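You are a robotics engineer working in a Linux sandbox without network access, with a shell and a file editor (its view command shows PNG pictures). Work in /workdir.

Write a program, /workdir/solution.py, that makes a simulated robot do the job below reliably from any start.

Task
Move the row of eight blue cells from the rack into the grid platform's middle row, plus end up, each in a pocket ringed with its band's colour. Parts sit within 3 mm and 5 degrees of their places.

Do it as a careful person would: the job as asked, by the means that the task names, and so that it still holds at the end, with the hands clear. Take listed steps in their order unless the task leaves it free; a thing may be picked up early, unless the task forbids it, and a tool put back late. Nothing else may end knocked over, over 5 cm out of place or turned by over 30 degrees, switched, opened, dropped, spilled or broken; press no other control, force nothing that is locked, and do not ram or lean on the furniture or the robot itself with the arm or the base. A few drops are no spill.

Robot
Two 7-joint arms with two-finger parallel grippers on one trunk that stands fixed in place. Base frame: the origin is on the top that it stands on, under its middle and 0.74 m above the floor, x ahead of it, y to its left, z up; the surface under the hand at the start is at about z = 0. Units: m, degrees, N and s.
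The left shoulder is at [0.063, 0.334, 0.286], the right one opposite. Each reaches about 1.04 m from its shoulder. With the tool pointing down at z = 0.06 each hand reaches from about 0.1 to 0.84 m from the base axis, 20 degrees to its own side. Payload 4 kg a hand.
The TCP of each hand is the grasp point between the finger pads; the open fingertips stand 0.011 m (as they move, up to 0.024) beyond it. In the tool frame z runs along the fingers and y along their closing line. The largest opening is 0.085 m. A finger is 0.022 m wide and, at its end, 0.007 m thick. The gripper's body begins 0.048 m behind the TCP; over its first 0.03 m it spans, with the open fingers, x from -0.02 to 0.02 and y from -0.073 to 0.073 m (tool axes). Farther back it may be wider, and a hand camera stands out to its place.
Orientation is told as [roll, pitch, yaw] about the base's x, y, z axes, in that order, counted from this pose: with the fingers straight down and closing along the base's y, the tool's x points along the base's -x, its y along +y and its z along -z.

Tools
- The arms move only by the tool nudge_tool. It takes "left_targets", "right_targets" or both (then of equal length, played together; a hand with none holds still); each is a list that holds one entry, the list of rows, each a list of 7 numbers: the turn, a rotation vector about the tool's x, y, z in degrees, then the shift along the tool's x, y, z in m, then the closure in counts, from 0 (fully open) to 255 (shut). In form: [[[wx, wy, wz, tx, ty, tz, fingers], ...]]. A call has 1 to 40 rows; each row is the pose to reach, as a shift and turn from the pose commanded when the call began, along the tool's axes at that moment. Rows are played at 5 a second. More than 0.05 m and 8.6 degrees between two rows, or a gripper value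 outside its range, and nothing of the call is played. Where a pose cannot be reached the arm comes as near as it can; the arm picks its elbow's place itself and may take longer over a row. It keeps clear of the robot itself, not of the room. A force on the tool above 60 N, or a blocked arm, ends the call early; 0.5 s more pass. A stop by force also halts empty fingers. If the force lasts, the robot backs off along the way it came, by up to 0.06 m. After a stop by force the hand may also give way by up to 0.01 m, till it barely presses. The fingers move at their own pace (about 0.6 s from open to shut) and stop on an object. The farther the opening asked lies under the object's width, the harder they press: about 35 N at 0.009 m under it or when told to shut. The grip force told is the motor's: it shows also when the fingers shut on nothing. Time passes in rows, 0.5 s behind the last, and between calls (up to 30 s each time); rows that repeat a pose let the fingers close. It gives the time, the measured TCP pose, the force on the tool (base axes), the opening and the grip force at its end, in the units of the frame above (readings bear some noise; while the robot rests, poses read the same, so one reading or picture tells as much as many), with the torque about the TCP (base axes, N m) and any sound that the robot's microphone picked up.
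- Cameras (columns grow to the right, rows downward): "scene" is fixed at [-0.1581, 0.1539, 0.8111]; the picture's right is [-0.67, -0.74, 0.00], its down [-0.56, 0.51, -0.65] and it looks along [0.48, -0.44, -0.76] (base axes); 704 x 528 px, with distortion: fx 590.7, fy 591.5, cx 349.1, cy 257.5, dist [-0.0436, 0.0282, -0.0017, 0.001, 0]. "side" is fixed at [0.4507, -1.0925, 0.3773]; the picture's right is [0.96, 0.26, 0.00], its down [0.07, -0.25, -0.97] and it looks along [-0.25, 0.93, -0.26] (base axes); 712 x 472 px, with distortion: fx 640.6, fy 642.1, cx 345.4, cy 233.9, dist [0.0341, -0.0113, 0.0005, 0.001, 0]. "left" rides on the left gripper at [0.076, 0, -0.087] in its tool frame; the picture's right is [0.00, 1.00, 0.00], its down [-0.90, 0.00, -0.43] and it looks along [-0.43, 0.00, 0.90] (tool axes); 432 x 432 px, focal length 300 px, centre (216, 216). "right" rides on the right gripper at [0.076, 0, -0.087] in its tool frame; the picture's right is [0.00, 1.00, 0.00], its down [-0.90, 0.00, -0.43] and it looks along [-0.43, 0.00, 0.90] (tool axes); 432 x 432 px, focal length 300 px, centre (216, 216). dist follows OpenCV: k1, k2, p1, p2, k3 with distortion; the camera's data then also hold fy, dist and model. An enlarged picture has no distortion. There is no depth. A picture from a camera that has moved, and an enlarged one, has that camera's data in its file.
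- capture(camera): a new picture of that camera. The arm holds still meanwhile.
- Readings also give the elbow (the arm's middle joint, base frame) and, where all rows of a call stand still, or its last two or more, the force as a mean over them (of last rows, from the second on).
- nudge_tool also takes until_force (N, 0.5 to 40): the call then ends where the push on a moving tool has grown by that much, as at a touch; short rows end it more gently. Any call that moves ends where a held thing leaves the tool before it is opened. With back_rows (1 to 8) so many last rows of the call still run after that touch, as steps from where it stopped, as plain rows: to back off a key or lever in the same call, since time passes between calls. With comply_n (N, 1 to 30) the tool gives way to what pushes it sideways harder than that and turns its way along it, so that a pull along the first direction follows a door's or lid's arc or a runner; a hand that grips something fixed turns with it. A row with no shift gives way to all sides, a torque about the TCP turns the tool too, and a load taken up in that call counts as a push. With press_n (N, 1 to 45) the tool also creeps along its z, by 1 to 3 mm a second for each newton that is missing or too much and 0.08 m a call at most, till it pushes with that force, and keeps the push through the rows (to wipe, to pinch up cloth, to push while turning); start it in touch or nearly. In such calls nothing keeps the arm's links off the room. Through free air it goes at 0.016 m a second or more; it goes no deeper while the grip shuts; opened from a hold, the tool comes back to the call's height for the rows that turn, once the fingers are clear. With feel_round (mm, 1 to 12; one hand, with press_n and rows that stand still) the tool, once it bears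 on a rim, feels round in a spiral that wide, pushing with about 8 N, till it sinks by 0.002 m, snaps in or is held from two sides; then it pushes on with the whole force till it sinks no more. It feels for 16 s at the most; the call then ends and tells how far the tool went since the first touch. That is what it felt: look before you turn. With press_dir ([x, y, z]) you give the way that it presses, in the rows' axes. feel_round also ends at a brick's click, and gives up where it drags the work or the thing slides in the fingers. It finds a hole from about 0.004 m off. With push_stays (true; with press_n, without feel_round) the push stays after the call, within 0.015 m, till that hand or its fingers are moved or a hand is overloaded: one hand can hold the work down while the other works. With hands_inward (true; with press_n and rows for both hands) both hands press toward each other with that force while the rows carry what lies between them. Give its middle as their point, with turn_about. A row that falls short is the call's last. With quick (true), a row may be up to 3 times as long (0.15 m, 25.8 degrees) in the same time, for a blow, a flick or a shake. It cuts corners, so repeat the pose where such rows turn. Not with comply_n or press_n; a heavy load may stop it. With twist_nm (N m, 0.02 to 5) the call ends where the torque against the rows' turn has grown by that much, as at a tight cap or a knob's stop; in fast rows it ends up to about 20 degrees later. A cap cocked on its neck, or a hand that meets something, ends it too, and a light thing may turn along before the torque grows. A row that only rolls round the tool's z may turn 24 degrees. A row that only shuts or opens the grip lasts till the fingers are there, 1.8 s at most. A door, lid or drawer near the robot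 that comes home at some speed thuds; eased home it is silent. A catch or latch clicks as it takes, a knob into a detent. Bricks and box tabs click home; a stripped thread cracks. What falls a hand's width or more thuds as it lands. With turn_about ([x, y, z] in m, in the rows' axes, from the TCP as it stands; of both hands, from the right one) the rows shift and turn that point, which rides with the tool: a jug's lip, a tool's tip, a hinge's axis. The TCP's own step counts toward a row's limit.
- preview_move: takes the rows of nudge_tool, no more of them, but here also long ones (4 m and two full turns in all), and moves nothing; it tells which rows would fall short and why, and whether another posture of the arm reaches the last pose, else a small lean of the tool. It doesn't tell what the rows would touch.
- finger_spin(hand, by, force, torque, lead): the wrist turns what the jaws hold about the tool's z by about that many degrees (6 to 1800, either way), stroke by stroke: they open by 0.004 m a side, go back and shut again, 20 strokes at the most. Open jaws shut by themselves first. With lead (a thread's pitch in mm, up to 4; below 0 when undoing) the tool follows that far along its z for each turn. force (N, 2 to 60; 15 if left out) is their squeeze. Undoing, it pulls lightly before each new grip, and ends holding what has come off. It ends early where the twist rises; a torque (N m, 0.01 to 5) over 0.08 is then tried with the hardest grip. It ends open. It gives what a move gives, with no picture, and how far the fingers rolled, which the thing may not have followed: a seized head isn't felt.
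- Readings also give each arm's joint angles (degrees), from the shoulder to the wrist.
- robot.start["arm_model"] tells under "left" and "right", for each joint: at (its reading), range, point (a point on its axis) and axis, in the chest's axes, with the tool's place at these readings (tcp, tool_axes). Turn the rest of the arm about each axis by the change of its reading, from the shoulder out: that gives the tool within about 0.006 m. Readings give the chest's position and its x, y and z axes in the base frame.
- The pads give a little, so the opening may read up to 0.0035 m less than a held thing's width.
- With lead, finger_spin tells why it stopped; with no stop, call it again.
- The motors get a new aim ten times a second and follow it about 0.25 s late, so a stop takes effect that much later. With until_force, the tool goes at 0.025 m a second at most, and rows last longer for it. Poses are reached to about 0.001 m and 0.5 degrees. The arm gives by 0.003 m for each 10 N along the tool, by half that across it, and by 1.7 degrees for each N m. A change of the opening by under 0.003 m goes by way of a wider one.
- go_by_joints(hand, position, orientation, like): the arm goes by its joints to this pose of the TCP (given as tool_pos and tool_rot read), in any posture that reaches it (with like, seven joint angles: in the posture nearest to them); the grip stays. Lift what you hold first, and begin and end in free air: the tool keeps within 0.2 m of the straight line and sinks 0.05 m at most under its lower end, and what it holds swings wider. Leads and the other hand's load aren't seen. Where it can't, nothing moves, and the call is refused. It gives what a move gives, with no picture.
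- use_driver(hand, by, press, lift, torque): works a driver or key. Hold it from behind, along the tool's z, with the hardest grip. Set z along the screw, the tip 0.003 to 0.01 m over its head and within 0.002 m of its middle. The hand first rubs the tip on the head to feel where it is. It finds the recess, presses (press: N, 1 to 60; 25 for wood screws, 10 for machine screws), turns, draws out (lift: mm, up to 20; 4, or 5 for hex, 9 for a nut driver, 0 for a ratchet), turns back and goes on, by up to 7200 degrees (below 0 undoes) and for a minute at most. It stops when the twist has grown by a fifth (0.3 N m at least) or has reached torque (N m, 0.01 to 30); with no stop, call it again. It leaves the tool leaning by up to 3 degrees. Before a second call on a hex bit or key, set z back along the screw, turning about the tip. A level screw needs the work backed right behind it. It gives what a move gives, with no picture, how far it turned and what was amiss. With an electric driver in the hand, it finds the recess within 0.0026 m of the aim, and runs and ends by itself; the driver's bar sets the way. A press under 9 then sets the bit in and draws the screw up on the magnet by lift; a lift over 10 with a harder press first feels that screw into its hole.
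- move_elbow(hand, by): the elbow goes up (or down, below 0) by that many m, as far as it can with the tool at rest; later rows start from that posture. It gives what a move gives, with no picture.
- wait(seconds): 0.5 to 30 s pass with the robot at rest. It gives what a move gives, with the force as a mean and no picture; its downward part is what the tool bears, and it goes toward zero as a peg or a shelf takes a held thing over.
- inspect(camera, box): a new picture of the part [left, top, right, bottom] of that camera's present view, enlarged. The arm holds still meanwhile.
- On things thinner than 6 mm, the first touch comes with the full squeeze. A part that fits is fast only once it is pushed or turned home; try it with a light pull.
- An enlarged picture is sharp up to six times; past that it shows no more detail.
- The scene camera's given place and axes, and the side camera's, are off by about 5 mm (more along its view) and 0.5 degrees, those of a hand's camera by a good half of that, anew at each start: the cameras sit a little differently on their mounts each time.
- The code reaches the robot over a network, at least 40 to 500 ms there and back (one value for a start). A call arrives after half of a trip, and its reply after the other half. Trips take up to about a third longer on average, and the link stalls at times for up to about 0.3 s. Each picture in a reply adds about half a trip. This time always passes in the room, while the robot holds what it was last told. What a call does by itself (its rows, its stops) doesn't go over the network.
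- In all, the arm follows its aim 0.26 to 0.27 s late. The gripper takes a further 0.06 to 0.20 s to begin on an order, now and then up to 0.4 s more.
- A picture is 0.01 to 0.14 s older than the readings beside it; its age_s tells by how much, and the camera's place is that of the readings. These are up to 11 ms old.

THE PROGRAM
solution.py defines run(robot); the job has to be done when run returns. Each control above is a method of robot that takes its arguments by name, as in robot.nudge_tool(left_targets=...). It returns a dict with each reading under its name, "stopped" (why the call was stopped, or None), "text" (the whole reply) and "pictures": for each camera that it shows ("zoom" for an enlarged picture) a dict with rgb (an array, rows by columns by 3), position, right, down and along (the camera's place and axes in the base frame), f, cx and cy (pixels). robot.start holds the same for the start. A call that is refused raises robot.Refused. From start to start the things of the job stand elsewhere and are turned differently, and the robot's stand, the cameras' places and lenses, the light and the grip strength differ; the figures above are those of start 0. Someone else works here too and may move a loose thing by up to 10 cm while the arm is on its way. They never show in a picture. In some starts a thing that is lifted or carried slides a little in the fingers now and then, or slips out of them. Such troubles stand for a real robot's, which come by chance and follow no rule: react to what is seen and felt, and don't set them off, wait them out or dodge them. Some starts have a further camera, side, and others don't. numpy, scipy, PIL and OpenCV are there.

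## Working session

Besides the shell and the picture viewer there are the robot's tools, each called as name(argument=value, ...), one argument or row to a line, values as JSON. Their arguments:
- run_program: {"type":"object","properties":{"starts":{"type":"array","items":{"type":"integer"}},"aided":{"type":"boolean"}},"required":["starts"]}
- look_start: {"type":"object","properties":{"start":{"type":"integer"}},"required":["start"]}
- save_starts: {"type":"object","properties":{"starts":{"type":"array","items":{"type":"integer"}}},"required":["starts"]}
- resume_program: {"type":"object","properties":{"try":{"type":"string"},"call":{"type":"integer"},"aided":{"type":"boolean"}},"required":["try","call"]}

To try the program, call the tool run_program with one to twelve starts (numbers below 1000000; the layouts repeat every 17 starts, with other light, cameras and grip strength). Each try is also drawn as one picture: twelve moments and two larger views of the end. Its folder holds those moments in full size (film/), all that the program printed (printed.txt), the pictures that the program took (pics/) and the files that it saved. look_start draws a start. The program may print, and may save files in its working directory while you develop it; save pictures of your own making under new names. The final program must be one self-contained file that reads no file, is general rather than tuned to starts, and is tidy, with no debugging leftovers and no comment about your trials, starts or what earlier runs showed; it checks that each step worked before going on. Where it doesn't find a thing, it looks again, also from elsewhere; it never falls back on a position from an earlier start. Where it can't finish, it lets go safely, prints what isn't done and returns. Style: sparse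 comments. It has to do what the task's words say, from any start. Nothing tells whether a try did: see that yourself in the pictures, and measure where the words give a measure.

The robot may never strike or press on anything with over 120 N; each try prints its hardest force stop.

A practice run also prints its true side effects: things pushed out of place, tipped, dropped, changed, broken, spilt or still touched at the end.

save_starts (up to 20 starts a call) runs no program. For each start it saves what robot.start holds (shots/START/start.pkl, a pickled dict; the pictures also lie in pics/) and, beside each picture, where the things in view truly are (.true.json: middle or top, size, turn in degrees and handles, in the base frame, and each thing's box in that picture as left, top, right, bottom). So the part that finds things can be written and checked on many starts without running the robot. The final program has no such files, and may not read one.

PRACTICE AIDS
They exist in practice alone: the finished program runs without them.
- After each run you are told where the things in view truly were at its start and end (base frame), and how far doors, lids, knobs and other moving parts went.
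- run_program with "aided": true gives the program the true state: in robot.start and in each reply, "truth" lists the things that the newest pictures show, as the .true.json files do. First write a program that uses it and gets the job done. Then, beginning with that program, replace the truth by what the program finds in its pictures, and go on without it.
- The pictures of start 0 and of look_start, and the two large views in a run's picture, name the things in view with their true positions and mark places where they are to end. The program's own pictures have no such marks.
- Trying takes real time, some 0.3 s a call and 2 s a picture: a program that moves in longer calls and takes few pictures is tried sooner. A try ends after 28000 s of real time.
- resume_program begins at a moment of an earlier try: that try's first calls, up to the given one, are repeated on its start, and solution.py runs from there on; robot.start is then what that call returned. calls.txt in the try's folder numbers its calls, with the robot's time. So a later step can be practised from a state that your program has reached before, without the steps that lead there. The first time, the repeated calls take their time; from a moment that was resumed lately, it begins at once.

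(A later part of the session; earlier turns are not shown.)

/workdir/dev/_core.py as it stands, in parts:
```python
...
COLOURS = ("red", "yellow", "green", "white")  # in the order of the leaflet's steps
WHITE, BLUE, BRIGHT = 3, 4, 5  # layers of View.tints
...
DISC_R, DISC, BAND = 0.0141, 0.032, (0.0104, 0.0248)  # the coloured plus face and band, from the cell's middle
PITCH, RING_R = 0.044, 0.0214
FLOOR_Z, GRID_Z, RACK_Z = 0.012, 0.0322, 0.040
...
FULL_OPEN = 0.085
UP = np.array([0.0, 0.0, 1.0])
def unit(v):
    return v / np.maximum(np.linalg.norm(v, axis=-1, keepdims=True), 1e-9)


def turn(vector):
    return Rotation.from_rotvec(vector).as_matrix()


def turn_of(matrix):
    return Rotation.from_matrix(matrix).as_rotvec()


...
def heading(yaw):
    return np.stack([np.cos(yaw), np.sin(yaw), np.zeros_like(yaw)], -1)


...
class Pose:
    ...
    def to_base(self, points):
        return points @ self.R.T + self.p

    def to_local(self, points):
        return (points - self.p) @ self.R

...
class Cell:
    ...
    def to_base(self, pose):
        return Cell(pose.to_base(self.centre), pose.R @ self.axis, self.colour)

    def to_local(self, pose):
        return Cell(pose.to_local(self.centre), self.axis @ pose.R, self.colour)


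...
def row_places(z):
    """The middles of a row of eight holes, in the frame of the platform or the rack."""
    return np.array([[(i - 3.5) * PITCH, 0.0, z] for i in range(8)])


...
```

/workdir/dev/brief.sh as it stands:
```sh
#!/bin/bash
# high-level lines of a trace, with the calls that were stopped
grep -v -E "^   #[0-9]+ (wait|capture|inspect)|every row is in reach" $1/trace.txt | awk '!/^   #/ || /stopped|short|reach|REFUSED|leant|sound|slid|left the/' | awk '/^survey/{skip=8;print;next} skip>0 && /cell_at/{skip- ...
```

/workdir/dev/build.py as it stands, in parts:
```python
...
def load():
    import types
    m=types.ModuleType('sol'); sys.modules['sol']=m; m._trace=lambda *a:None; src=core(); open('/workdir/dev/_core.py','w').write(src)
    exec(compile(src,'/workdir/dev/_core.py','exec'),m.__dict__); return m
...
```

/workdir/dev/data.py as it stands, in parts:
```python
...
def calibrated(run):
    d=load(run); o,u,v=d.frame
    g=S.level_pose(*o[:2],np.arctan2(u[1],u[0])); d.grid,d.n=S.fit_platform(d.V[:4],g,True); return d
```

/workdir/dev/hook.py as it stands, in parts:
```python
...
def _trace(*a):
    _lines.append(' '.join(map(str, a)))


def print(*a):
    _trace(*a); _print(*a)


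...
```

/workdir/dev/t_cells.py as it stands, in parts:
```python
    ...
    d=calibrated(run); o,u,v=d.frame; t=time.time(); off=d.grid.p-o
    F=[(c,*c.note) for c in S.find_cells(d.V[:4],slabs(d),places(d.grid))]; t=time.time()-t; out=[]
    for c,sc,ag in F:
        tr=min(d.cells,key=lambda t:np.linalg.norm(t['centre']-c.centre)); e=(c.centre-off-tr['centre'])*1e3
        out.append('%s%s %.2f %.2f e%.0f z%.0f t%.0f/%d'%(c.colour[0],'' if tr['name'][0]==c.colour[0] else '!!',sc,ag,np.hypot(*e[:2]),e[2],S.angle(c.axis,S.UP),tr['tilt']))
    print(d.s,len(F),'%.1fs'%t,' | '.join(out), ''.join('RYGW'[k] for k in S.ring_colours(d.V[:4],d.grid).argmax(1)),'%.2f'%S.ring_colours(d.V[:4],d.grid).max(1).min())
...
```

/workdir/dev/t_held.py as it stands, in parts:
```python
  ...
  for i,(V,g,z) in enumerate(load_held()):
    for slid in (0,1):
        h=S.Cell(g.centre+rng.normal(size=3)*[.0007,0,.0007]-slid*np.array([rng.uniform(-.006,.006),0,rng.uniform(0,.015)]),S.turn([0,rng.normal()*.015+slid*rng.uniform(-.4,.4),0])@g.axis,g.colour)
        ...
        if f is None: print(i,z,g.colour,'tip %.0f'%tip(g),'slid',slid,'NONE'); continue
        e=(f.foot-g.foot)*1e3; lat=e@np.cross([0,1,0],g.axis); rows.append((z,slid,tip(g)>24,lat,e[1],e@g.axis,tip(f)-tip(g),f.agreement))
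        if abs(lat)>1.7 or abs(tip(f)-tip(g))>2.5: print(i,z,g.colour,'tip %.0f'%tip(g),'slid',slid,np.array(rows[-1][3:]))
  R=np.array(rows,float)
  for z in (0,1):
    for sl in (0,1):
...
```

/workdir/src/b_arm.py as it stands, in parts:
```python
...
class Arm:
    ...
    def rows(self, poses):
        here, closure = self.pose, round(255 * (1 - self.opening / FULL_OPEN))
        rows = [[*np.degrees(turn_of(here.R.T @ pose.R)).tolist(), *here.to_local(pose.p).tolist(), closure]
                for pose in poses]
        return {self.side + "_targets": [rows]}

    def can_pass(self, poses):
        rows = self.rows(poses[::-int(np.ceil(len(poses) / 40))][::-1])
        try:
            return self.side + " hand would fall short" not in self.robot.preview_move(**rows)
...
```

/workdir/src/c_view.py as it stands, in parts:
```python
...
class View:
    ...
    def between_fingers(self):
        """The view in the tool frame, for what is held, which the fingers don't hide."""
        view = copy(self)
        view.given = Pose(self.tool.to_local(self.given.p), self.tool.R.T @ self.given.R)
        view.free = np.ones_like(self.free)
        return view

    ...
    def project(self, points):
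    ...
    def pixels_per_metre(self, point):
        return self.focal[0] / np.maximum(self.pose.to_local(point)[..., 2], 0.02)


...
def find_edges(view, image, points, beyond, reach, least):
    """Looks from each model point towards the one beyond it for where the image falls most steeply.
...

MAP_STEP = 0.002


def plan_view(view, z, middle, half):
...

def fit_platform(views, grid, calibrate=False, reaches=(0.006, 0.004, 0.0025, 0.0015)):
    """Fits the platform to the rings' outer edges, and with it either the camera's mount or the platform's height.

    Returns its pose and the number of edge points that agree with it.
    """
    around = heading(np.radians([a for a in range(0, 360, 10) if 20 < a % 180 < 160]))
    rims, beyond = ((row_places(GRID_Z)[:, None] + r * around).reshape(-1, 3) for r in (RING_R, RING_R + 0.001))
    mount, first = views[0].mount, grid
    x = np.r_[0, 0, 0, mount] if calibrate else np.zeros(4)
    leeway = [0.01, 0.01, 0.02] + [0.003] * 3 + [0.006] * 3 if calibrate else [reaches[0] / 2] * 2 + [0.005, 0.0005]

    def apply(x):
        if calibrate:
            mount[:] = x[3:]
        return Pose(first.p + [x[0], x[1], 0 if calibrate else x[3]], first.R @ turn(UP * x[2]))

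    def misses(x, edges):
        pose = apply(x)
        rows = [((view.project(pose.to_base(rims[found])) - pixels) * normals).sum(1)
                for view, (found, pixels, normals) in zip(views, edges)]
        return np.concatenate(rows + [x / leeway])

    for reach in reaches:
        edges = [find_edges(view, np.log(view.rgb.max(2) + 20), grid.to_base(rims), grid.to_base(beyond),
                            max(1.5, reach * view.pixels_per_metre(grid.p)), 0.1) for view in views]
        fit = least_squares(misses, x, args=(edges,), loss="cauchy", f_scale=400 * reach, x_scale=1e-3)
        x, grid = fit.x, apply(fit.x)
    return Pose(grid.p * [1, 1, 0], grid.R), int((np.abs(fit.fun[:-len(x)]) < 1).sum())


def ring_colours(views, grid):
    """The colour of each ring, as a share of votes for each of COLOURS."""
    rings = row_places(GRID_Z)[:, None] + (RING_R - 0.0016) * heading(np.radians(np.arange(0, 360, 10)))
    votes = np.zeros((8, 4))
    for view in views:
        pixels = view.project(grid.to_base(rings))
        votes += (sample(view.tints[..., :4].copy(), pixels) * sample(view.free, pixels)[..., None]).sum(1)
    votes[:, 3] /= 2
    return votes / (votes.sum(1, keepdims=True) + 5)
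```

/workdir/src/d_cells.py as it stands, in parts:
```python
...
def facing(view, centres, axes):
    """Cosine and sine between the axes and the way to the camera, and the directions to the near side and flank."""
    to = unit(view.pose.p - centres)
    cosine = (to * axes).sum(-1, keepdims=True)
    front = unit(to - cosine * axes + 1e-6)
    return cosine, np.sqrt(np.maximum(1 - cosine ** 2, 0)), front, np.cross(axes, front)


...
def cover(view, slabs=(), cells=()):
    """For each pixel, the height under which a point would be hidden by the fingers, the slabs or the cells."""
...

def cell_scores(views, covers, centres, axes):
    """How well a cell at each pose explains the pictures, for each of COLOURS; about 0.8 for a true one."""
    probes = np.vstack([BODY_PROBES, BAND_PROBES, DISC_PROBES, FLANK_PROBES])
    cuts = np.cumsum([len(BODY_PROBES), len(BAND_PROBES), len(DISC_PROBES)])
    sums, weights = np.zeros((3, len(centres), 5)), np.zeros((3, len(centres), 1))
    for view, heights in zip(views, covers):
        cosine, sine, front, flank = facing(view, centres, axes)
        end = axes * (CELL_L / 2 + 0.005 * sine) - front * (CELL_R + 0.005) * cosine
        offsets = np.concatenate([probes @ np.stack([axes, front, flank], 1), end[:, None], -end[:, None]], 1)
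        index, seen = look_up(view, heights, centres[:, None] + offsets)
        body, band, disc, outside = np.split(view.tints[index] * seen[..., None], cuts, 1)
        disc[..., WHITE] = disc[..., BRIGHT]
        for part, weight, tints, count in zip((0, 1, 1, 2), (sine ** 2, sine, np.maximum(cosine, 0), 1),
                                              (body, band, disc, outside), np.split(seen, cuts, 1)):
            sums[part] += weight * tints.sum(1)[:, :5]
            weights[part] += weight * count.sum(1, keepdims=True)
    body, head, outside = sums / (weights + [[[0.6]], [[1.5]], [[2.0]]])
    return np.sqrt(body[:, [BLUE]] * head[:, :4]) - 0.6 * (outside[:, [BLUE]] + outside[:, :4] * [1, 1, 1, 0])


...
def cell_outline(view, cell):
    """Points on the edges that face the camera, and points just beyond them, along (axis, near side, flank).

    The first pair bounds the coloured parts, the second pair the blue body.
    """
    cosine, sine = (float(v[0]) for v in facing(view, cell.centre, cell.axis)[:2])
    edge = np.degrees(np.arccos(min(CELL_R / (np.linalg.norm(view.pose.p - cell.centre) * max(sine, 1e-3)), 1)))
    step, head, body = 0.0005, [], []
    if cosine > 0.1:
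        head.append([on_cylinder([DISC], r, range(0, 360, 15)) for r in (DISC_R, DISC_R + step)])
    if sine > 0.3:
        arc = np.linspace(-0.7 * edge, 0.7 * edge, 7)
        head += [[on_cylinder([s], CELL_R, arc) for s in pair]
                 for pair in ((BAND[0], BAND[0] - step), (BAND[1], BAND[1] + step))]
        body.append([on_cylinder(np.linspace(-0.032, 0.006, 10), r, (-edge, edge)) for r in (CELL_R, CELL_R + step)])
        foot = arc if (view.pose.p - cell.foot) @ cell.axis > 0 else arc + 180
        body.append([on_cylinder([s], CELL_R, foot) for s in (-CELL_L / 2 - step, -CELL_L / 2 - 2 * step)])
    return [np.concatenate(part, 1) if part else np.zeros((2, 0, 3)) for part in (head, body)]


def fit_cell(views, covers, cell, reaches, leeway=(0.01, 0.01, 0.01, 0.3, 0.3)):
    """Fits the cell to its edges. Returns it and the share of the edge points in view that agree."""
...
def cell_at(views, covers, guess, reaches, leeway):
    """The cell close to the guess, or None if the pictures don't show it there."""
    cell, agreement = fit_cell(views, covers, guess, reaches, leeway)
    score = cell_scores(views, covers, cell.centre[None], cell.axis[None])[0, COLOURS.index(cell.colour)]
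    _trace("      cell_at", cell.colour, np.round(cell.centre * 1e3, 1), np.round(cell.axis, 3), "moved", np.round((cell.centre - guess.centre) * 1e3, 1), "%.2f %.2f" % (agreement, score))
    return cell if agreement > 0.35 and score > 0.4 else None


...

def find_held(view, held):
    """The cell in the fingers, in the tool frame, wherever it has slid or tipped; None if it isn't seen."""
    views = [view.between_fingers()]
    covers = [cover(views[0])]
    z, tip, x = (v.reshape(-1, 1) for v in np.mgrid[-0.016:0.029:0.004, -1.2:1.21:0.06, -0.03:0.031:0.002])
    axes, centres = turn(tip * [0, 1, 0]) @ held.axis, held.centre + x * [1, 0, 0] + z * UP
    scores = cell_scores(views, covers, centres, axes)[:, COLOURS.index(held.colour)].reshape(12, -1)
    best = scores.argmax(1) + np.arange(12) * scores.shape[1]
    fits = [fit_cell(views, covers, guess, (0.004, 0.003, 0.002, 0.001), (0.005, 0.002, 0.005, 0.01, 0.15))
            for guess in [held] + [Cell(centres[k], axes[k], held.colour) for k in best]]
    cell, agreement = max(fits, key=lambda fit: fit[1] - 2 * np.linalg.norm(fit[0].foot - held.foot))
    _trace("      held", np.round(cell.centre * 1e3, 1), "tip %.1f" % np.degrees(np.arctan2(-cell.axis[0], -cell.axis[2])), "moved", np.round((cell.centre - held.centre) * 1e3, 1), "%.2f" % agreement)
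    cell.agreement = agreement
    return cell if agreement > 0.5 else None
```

View /workdir/view/a.png

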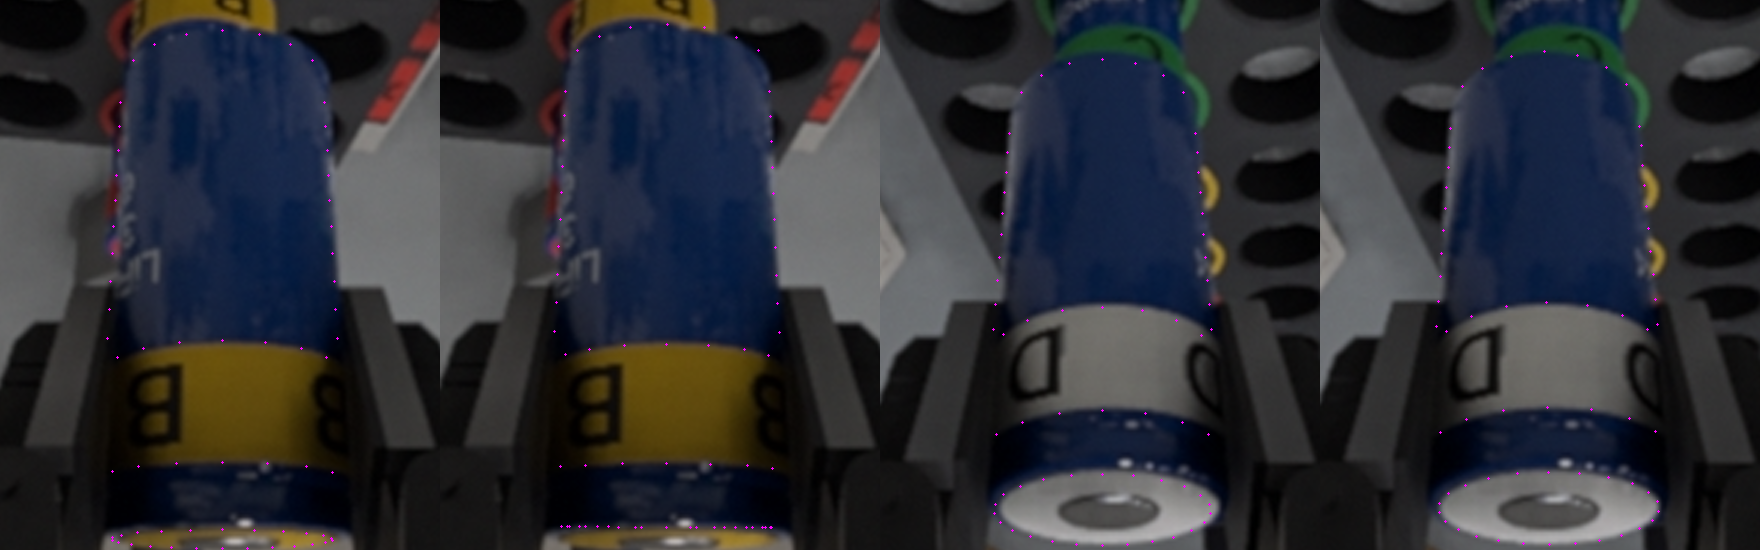

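```bash
cd /workdir && python3 - <<'E'
import re
def sub(f,a,b,n=1):
    s=open(f).read(); assert s.count(a)==n,(f,a,s.count(a)); open(f,'w').write(s.replace(a,b))
# --- arm rows: unwrapped turns
sub('src/b_arm.py','''        here, closure = self.pose, round(255 * (1 - self.opening / FULL_OPEN))
        rows = [[*np.degrees(turn_of(here.R.T @ pose.R)).tolist(), *here.to_local(pose.p).tolist(), closure]
                for pose in poses]
        return {self.side + "_targets": [rows]}
''','''        here, closure = self.pose, round(255 * (1 - self.opening / FULL_OPEN))
        rows, last = [], np.zeros(3)
        for pose in poses:
            short = turn_of(here.R.T @ pose.R)
            last = min(short, short - 2 * np.pi * unit(short), key=lambda spin: np.linalg.norm(spin - last))
            rows.append([*np.degrees(last).tolist(), *here.to_local(pose.p).tolist(), closure])
        return {self.side + "_targets": [rows]}
''')
# --- platform fit
s=open('src/c_view.py').read(); a=s.index('def fit_platform'); b=s.index('def ring_colours')
s=s[:a]+'''def fit_platform(views, grid, reaches, leeway, calibrate=False):
    """Fits the platform to the rings' outer edges, within the leeway in x, y, z and yaw; if asked, the mount too.

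    Returns its pose and the number of edge points that agree with it.
    """
    around = heading(np.radians([a for a in range(0, 360, 10) if 20 < a % 180 < 160]))
    rims, beyond = ((row_places(GRID_Z)[:, None] + r * around).reshape(-1, 3) for r in (RING_R, RING_R + 0.001))
    mount, first = views[0].mount, grid
    x = np.r_[np.zeros(4), mount / MOUNT_LEEWAY] if calibrate else np.zeros(4)

    def apply(x):
        if calibrate:
            mount[:] = x[4:] * MOUNT_LEEWAY
        return Pose(first.p + x[:3] * leeway[:3], first.R @ turn(UP * x[3] * leeway[3]))

    def misses(x, edges):
        pose = apply(x)
        rows = [((view.project(pose.to_base(rims[found])) - pixels) * normals).sum(1)
                for view, (found, pixels, normals) in zip(views, edges)]
        return np.concatenate(rows + [x])

    for reach in reaches:
        edges = [find_edges(view, np.log(view.rgb.max(2) + 20), grid.to_base(rims), grid.to_base(beyond),
                            max(1.5, reach * view.pixels_per_metre(grid.p)), 0.1) for view in views]
        fit = least_squares(misses, x, args=(edges,), loss="cauchy", f_scale=400 * reach)
        x, grid = fit.x, apply(fit.x)
    return Pose(grid.p * [1, 1, 0], grid.R), int((np.abs(fit.fun[:-len(x)]) < 1).sum())


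'''+s[b:]
s=s.replace('MAP_STEP = 0.002\n','MAP_STEP = 0.002\nMOUNT_LEEWAY = np.array([0.003] * 3 + [0.006] * 3)\n')
open('src/c_view.py','w').write(s)
# --- cells
f='src/d_cells.py'
sub(f,'''def cell_scores(views, covers, centres, axes):
    """How well a cell at each pose explains the pictures, for each of COLOURS; about 0.8 for a true one."""
''','''def cell_scores(views, covers, centres, axes, strict=True):
    """How well a cell at each pose explains the pictures, for each of COLOURS; about 0.8 for a true one.

    If strict, its colours must end at its outline, and a white face must be bright.
    """
''')
sub(f,'''        disc[..., WHITE] = disc[..., BRIGHT]
''','''        disc[..., WHITE] = disc[..., BRIGHT if strict else WHITE]
''')
sub(f,'''    return np.sqrt(body[:, [BLUE]] * head[:, :4]) - 0.6 * (outside''','''    return np.sqrt(body[:, [BLUE]] * head[:, :4]) - 0.6 * strict * (outside''')
sub(f,'''    if cosine > 0.1:
''','''    if unit(view.pose.p - cell.centre - DISC * cell.axis) @ cell.axis > 0.06:
''')
sub(f,'''    cosine, sine = (float(v[0]) for v in facing(view, cell.centre, cell.axis)[:2])
''','''    sine = facing(view, cell.centre, cell.axis)[1][0]
''')
sub(f,'''cell.centre[None], cell.axis[None])[0, COLOURS''','''cell.centre[None], cell.axis[None], False)[0, COLOURS''')
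sub(f,'agreement > 0.35 and score > 0.4','agreement > 0.45 and score > 0.45')
s=open(f).read(); a=s.index('def find_held')
s=s[:a]+'''def find_held(view, held):
    """The cell in the fingers, in the tool frame, wherever it has slid or tipped; None if it isn't made out."""
    views = [view.between_fingers()]
    covers = [cover(views[0])]
    z, tip, x = (v.reshape(-1, 1) for v in np.mgrid[-0.016:0.029:0.004, -1.2:1.21:0.06, -0.03:0.031:0.002])
    axes, centres = turn(tip * [0, 1, 0]) @ held.axis, held.centre + x * [1, 0, 0] + z * UP
    scores = cell_scores(views, covers, centres, axes, held.colour != "white")[:, COLOURS.index(held.colour)]
    best = scores.reshape(12, -1).argmax(1) + np.arange(12) * (len(scores) // 12)
    slid, agreement = max((fit_cell(views, covers, guess, (0.004, 0.003, 0.002, 0.001), (0.005, 0.002, 0.005, 0.01, 0.15))
                           for guess in [held] + [Cell(centres[k], axes[k], held.colour) for k in best]),
                          key=lambda fit: fit[1] - 2 * np.linalg.norm(fit[0].foot - held.foot))
    kept, least = fit_cell(views, covers, held, (0.003, 0.002, 0.001), (0.0007, 0.001, 0.0007, 0.005, 0.01))
    _trace("      held", *("%s tip %.1f moved %s %.2f |" % (np.round(c.centre * 1e3, 1), np.degrees(np.arctan2(-c.axis[0], -c.axis[2])), np.round((c.centre - held.centre) * 1e3, 1), a) for c, a in ((kept, least), (slid, agreement))))
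    if least > max(0.45, agreement - 0.07):
        return kept
    return slid if agreement > 0.5 else None
'''
open(f,'w').write(s)
sub('dev/data.py','S.fit_platform(d.V[:4],g,True)','S.fit_platform(d.V[:4],g,(.006,.004,.0025,.0015),(.01,.01,0,.02),True)')
sub('dev/t_held.py','f.agreement))','0))')
sub('dev/t_held.py','    for slid in (0,1):','    if z: continue\n    for slid in (0,1,1):')
sub('dev/t_held.py','for z in (0,1):','for z in (0,):')
sub('dev/t_cells.py',"F=[(c,*c.note) for c in","F=[(c,0,0) for c in")
sub('dev/t_cells.py',"'%s%s %.2f %.2f e%.0f","'%s%s e%.0f")
sub('dev/t_cells.py',"'!!',sc,ag,","'!!',")
E
cd dev; (python3 t_held.py > /tmp/h.txt &) ; python3 t_cells.py; cat /tmp/h.txt
```

```text
0 8 6.0s y e2 z-1 t86/90 | g e2 z-1 t91/90 | r e0 z0 t1/0 | g e1 z0 t0/0 | r e1 z-0 t0/0 | y e1 z1 t1/0 | w e1 z1 t0/0 | w e0 z0 t0/0 RRYYGGWW 0.88
15 8 5.7s r e1 z-1 t0/0 | g e1 z0 t1/0 | r e1 z-0 t0/0 | y e1 z1 t1/0 | g e1 z0 t0/0 | y e1 z-0 t0/0 | w e3 z-2 t86/90 | w e1 z0 t32/33 RRYYGGWW 0.88
7 8 5.6s y e0 z1 t1/0 | y e1 z-0 t0/0 | g e2 z-1 t20/21 | r e1 z-0 t0/0 | g e1 z0 t2/0 | r e1 z-1 t0/0 | w e1 z-1 t25/25 | w e0 z1 t1/0 RRYYGGWW 0.90
18 8 5.0s g e1 z-1 t28/29 | r e0 z0 t1/0 | g e2 z-0 t31/31 | y e1 z-0 t1/0 | y e1 z0 t1/0 | r e0 z2 t3/0 | w e1 z0 t1/0 | w e0 z1 t1/0 RRYYGGWW 0.90
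19 8 7.7s g e1 z-1 t0/0 | g e1 z-0 t0/0 | r e1 z-0 t0/0 | y e2 z-0 t29/28 | r e1 z-1 t0/0 | y e1 z-0 t0/0 | w e2 z-0 t27/26 | w e1 z0 t0/0 RRYYGGWW 0.88
20 8 5.4s r e1 z0 t0/0 | y e1 z-0 t0/0 | y e1 z-0 t0/0 | r e1 z-1 t0/0 | g e1 z-0 t34/33 | g e0 z-0 t0/0 | w e0 z0 t1/0 | w e1 z0 t0/0 RRYYGGWW 0.90
21 8 6.0s g e1 z1 t0/0 | g e1 z1 t1/0 | y e1 z1 t1/0 | r e2 z0 t2/0 | r e1 z-1 t36/35 | y e1 z1 t1/0 | w e1 z-0 t28/29 | w e1 z-0 t0/0 RRYYGGWW 0.90
22 8 4.7s g e1 z1 t1/0 | g e0 z-1 t2/0 | y e1 z-0 t0/0 | y e2 z-0 t1/0 | r e2 z-1 t2/0 | r e1 z-1 t0/0 | w e2 z-0 t1/0 | w e1 z0 t2/0 RRYYGGWW 0.92
23 8 8.3s r e1 z0 t1/0 | r e2 z-1 t30/30 | g e2 z-0 t24/25 | g e1 z0 t1/0 | y e1 z0 t1/0 | y e1 z-0 t0/0 | w e2 z-1 t28/28 | w e1 z0 t1/0 RRYYGGWW 0.88
25 8 5.6s y e1 z0 t1/0 | g e2 z-1 t28/27 | y e1 z1 t0/0 | r e1 z-0 t0/0 | r e1 z-0 t29/28 | g e1 z-1 t0/0 | w e1 z0 t0/0 | w e1 z0 t1/0 RRYYGGWW 0.88
17 8 6.3s g e2 z-1 t90/90 | y e2 z-1 t87/90 | r e0 z-0 t0/0 | g e1 z-0 t0/0 | y e1 z1 t1/0 | r e1 z-0 t0/0 | w e1 z0 t1/0 | w e0 z0 t0/0 RRYYGGWW 0.88
26 8 6.7s g e0 z-0 t0/0 | r e0 z0 t0/0 | y e0 z0 t0/0 | g e1 z-0 t24/23 | r e0 z1 t0/0 | y e1 z1 t2/0 | w e0 z1 t0/0 | w e0 z0 t0/0 RRYYGGWW 0.88
30 8 5.5s r e0 z-0 t28/28 | y e1 z1 t1/0 | r e1 z1 t1/0 | g e1 z1 t1/0 | g e2 z1 t0/0 | y e1 z1 t1/0 | w e0 z1 t2/0 | w e2 z1 t1/0 RRYYGGWW 0.88
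31 8 5.2s g e1 z0 t0/0 | y e1 z-0 t29/29 | g e1 z0 t0/0 | y e0 z1 t0/0 | r e0 z-0 t0/0 | r e0 z-0 t1/0 | w e1 z0 t0/0 | w e0 z0 t0/0 RRYYGGWW 0.91
12 False yellow tip 39 slid 0 [-0.82  0.73 -1.48  4.34  0.  ]
12 False yellow tip 39 slid 1 [-1.19  0.73 -1.35  4.23  0.  ]
12 False yellow tip 39 slid 1 [-1.14  0.76 -1.36  4.23  0.  ]
23 False white tip 28 slid 1 [-1.83  0.48  0.24  0.23  0.  ]
34 False white tip 0 slid 0 [-1.81  0.9   0.    0.19  0.  ]
57 False green tip 11 slid 1 NONE
57 False green tip 11 slid 1 NONE
65 False white tip 31 slid 1 [ 1.93  0.7  -1.77  1.89  0.  ]
zoom 0 slid 0 big 0 18 [-0.4   0.41 -0.02 -0.11  0.  ] [0.72 0.44 0.44 0.4  0.  ]
zoom 0 slid 0 big 1 4 [-0.21  0.69 -0.53  1.42  0.  ] [0.73 0.25 0.66 1.92 0.  ]
zoom 0 slid 1 big 0 34 [-0.48  0.45  0.14 -0.18  0.  ] [0.75 0.53 0.45 0.48 0.  ]
zoom 0 slid 1 big 1 8 [-0.31  0.72 -0.7   1.78  0.  ] [1.26 0.2  0.72 1.62 0.  ]
```

```bash
cd /workdir && grep -n -A12 "aim 3 \[ -0.67" runs/009_start2/trace.txt | cut -c1-260; bash dev/brief.sh runs/009_start2 | grep -A22 "aim 3 \[ -0.67" | grep -v "platform\|stray" | cut -c1-420 | tail -19; python3 - <<'E'
import pickle,numpy as np
start,log=pickle.load(open('/workdir/runs/009_start2/log.pkl','rb'))
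for i in range(150,175):
    n,k,r=log[i]
    for t in (r or {}).get('truth',[]):
        if t['name'].startswith('yellow') and abs(t['centre'][0]-.278)<.015 and r.get('pictures'): print(i+1,t['centre'],t['tilt'])
E
```

```text
239:   aim 3 [ -0.67  -0.35 -24.98] 0.30
240-   #149 nudge r 2 {'until_force': 7} t 236.6 [0.2877, 0.028, 0.0975] [59.0, 60.6, 35.4, 73.4, -42.2, 102.1, -6.2] 0.0317 [0.1, -0.8, -0.9] 
241-   #150 wait r  {'seconds': 0.5} t 237.8 [0.2877, 0.0279, 0.0973] [59.0, 60.6, 35.4, 73.4, -42.2, 102.1, -6.2] 0.0317 [-0.1, 0.4, -1.8] 
242-   #151 inspect {'camera': 'right'} {'1.88 times; it has an f, cx and cy of its own': ''}
243-      cell_at yellow [ 7.4 -0.7 27.6] [-0.711  0.003 -0.703] moved [-1.9 -0.7  4.2] 0.58 0.60
244-      platform 24 [-2.71  0.49 -0.  ]
245-   aim 3 [  0.47  -0.76 -25.62] 0.27
246-   #152 nudge r 1 {'until_force': 12} t 240.1 [0.2894, 0.0267, 0.0739] [58.5, 62.7, 34.6, 73.5, -42.6, 100.0, -5.4] 0.0317 [0.4, 1.8, 5.2] 
247-   in [ 1.2 -0.4  2.2] [0.4, 1.8, 5.2]
248-   #153 nudge r 1  t 242.3 [0.2892, 0.0267, 0.0737] [58.6, 62.6, 34.6, 73.8, -42.6, 99.7, -5.4] 0.0441 [0.3, -0.5, 0.6] 
249-   #154 nudge r 3  t 243.8 [0.2882, 0.028, 0.1247] [58.6, 58.1, 34.6, 72.5, -40.5, 104.3, -8.4] 0.0441 [0.5, -0.1, 0.4] 
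250-   #155 wait r  {'seconds': 0.5} t 245.0 [0.2881, 0.0279, 0.1244] [58.6, 58.1, 34.6, 72.5, -40.6, 104.3, -8.3] 0.0441 [0.2, -0.3, -0.1] 
251-   #156 capture {'camera': 'right'} 
   aim 3 [ -0.67  -0.35 -24.98] 0.30
      cell_at yellow [ 7.4 -0.7 27.6] [-0.711  0.003 -0.703] moved [-1.9 -0.7  4.2] 0.58 0.60
   aim 3 [  0.47  -0.76 -25.62] 0.27
   in [ 1.2 -0.4  2.2] [0.4, 1.8, 5.2]
      cell_at yellow [275.5  25.   47.5] [0.01  0.014 1.   ] moved [-1.1  0.4  0.5] 0.64 0.70
take green [ 188. -229.   35.] cost 0.8 True [-0.5  -0.   -0.87] 0.056
      cell_at green [ 186.2 -228.7   34.4] [0.001 0.    1.   ] moved [-1.6  0.1 -0.6] 0.82 0.87
      cell_at green [ 6.4 -0.5 24.7] [-0.601  0.002 -0.799] moved [-3.7 -0.5  3. ] 0.46 0.71
   aim 4 [  6.14   2.94 -96.82] 6.96
      cell_at green [ 7.3 -0.9 22.7] [-0.581 -0.    -0.814] moved [-1.1 -0.9  0. ] 0.46 0.60
   aim 4 [ -2.02  -0.92 -24.76] 1.59
      cell_at green [ 7.4 -0.7 22.8] [-0.578  0.001 -0.816] moved [-1.9 -0.7  2. ] 0.42 0.59
   aim 4 [  0.19   0.41 -25.47] 0.43
   in [ 0.3 -0.3  0.7] [1.0, -1.8, -1.3]
      cell_at green [319.7  25.2  47.5] [0.003 0.009 1.   ] moved [-1.   0.5  0.5] 0.80 0.82
take green [ 257. -229.   35.] cost 0.5 True [-0.34 -0.   -0.94] 0.056
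      cell_at green [ 257.4 -228.3   34.5] [ 0.001 -0.002  1.   ] moved [ 0.5  1.2 -0.5] 0.84 0.85
151 [0.279, 0.026, 0.075] 6
156 [0.278, 0.025, 0.047] 0
164 [0.278, 0.025, 0.047] 0
172 [0.278, 0.025, 0.047] 0
```

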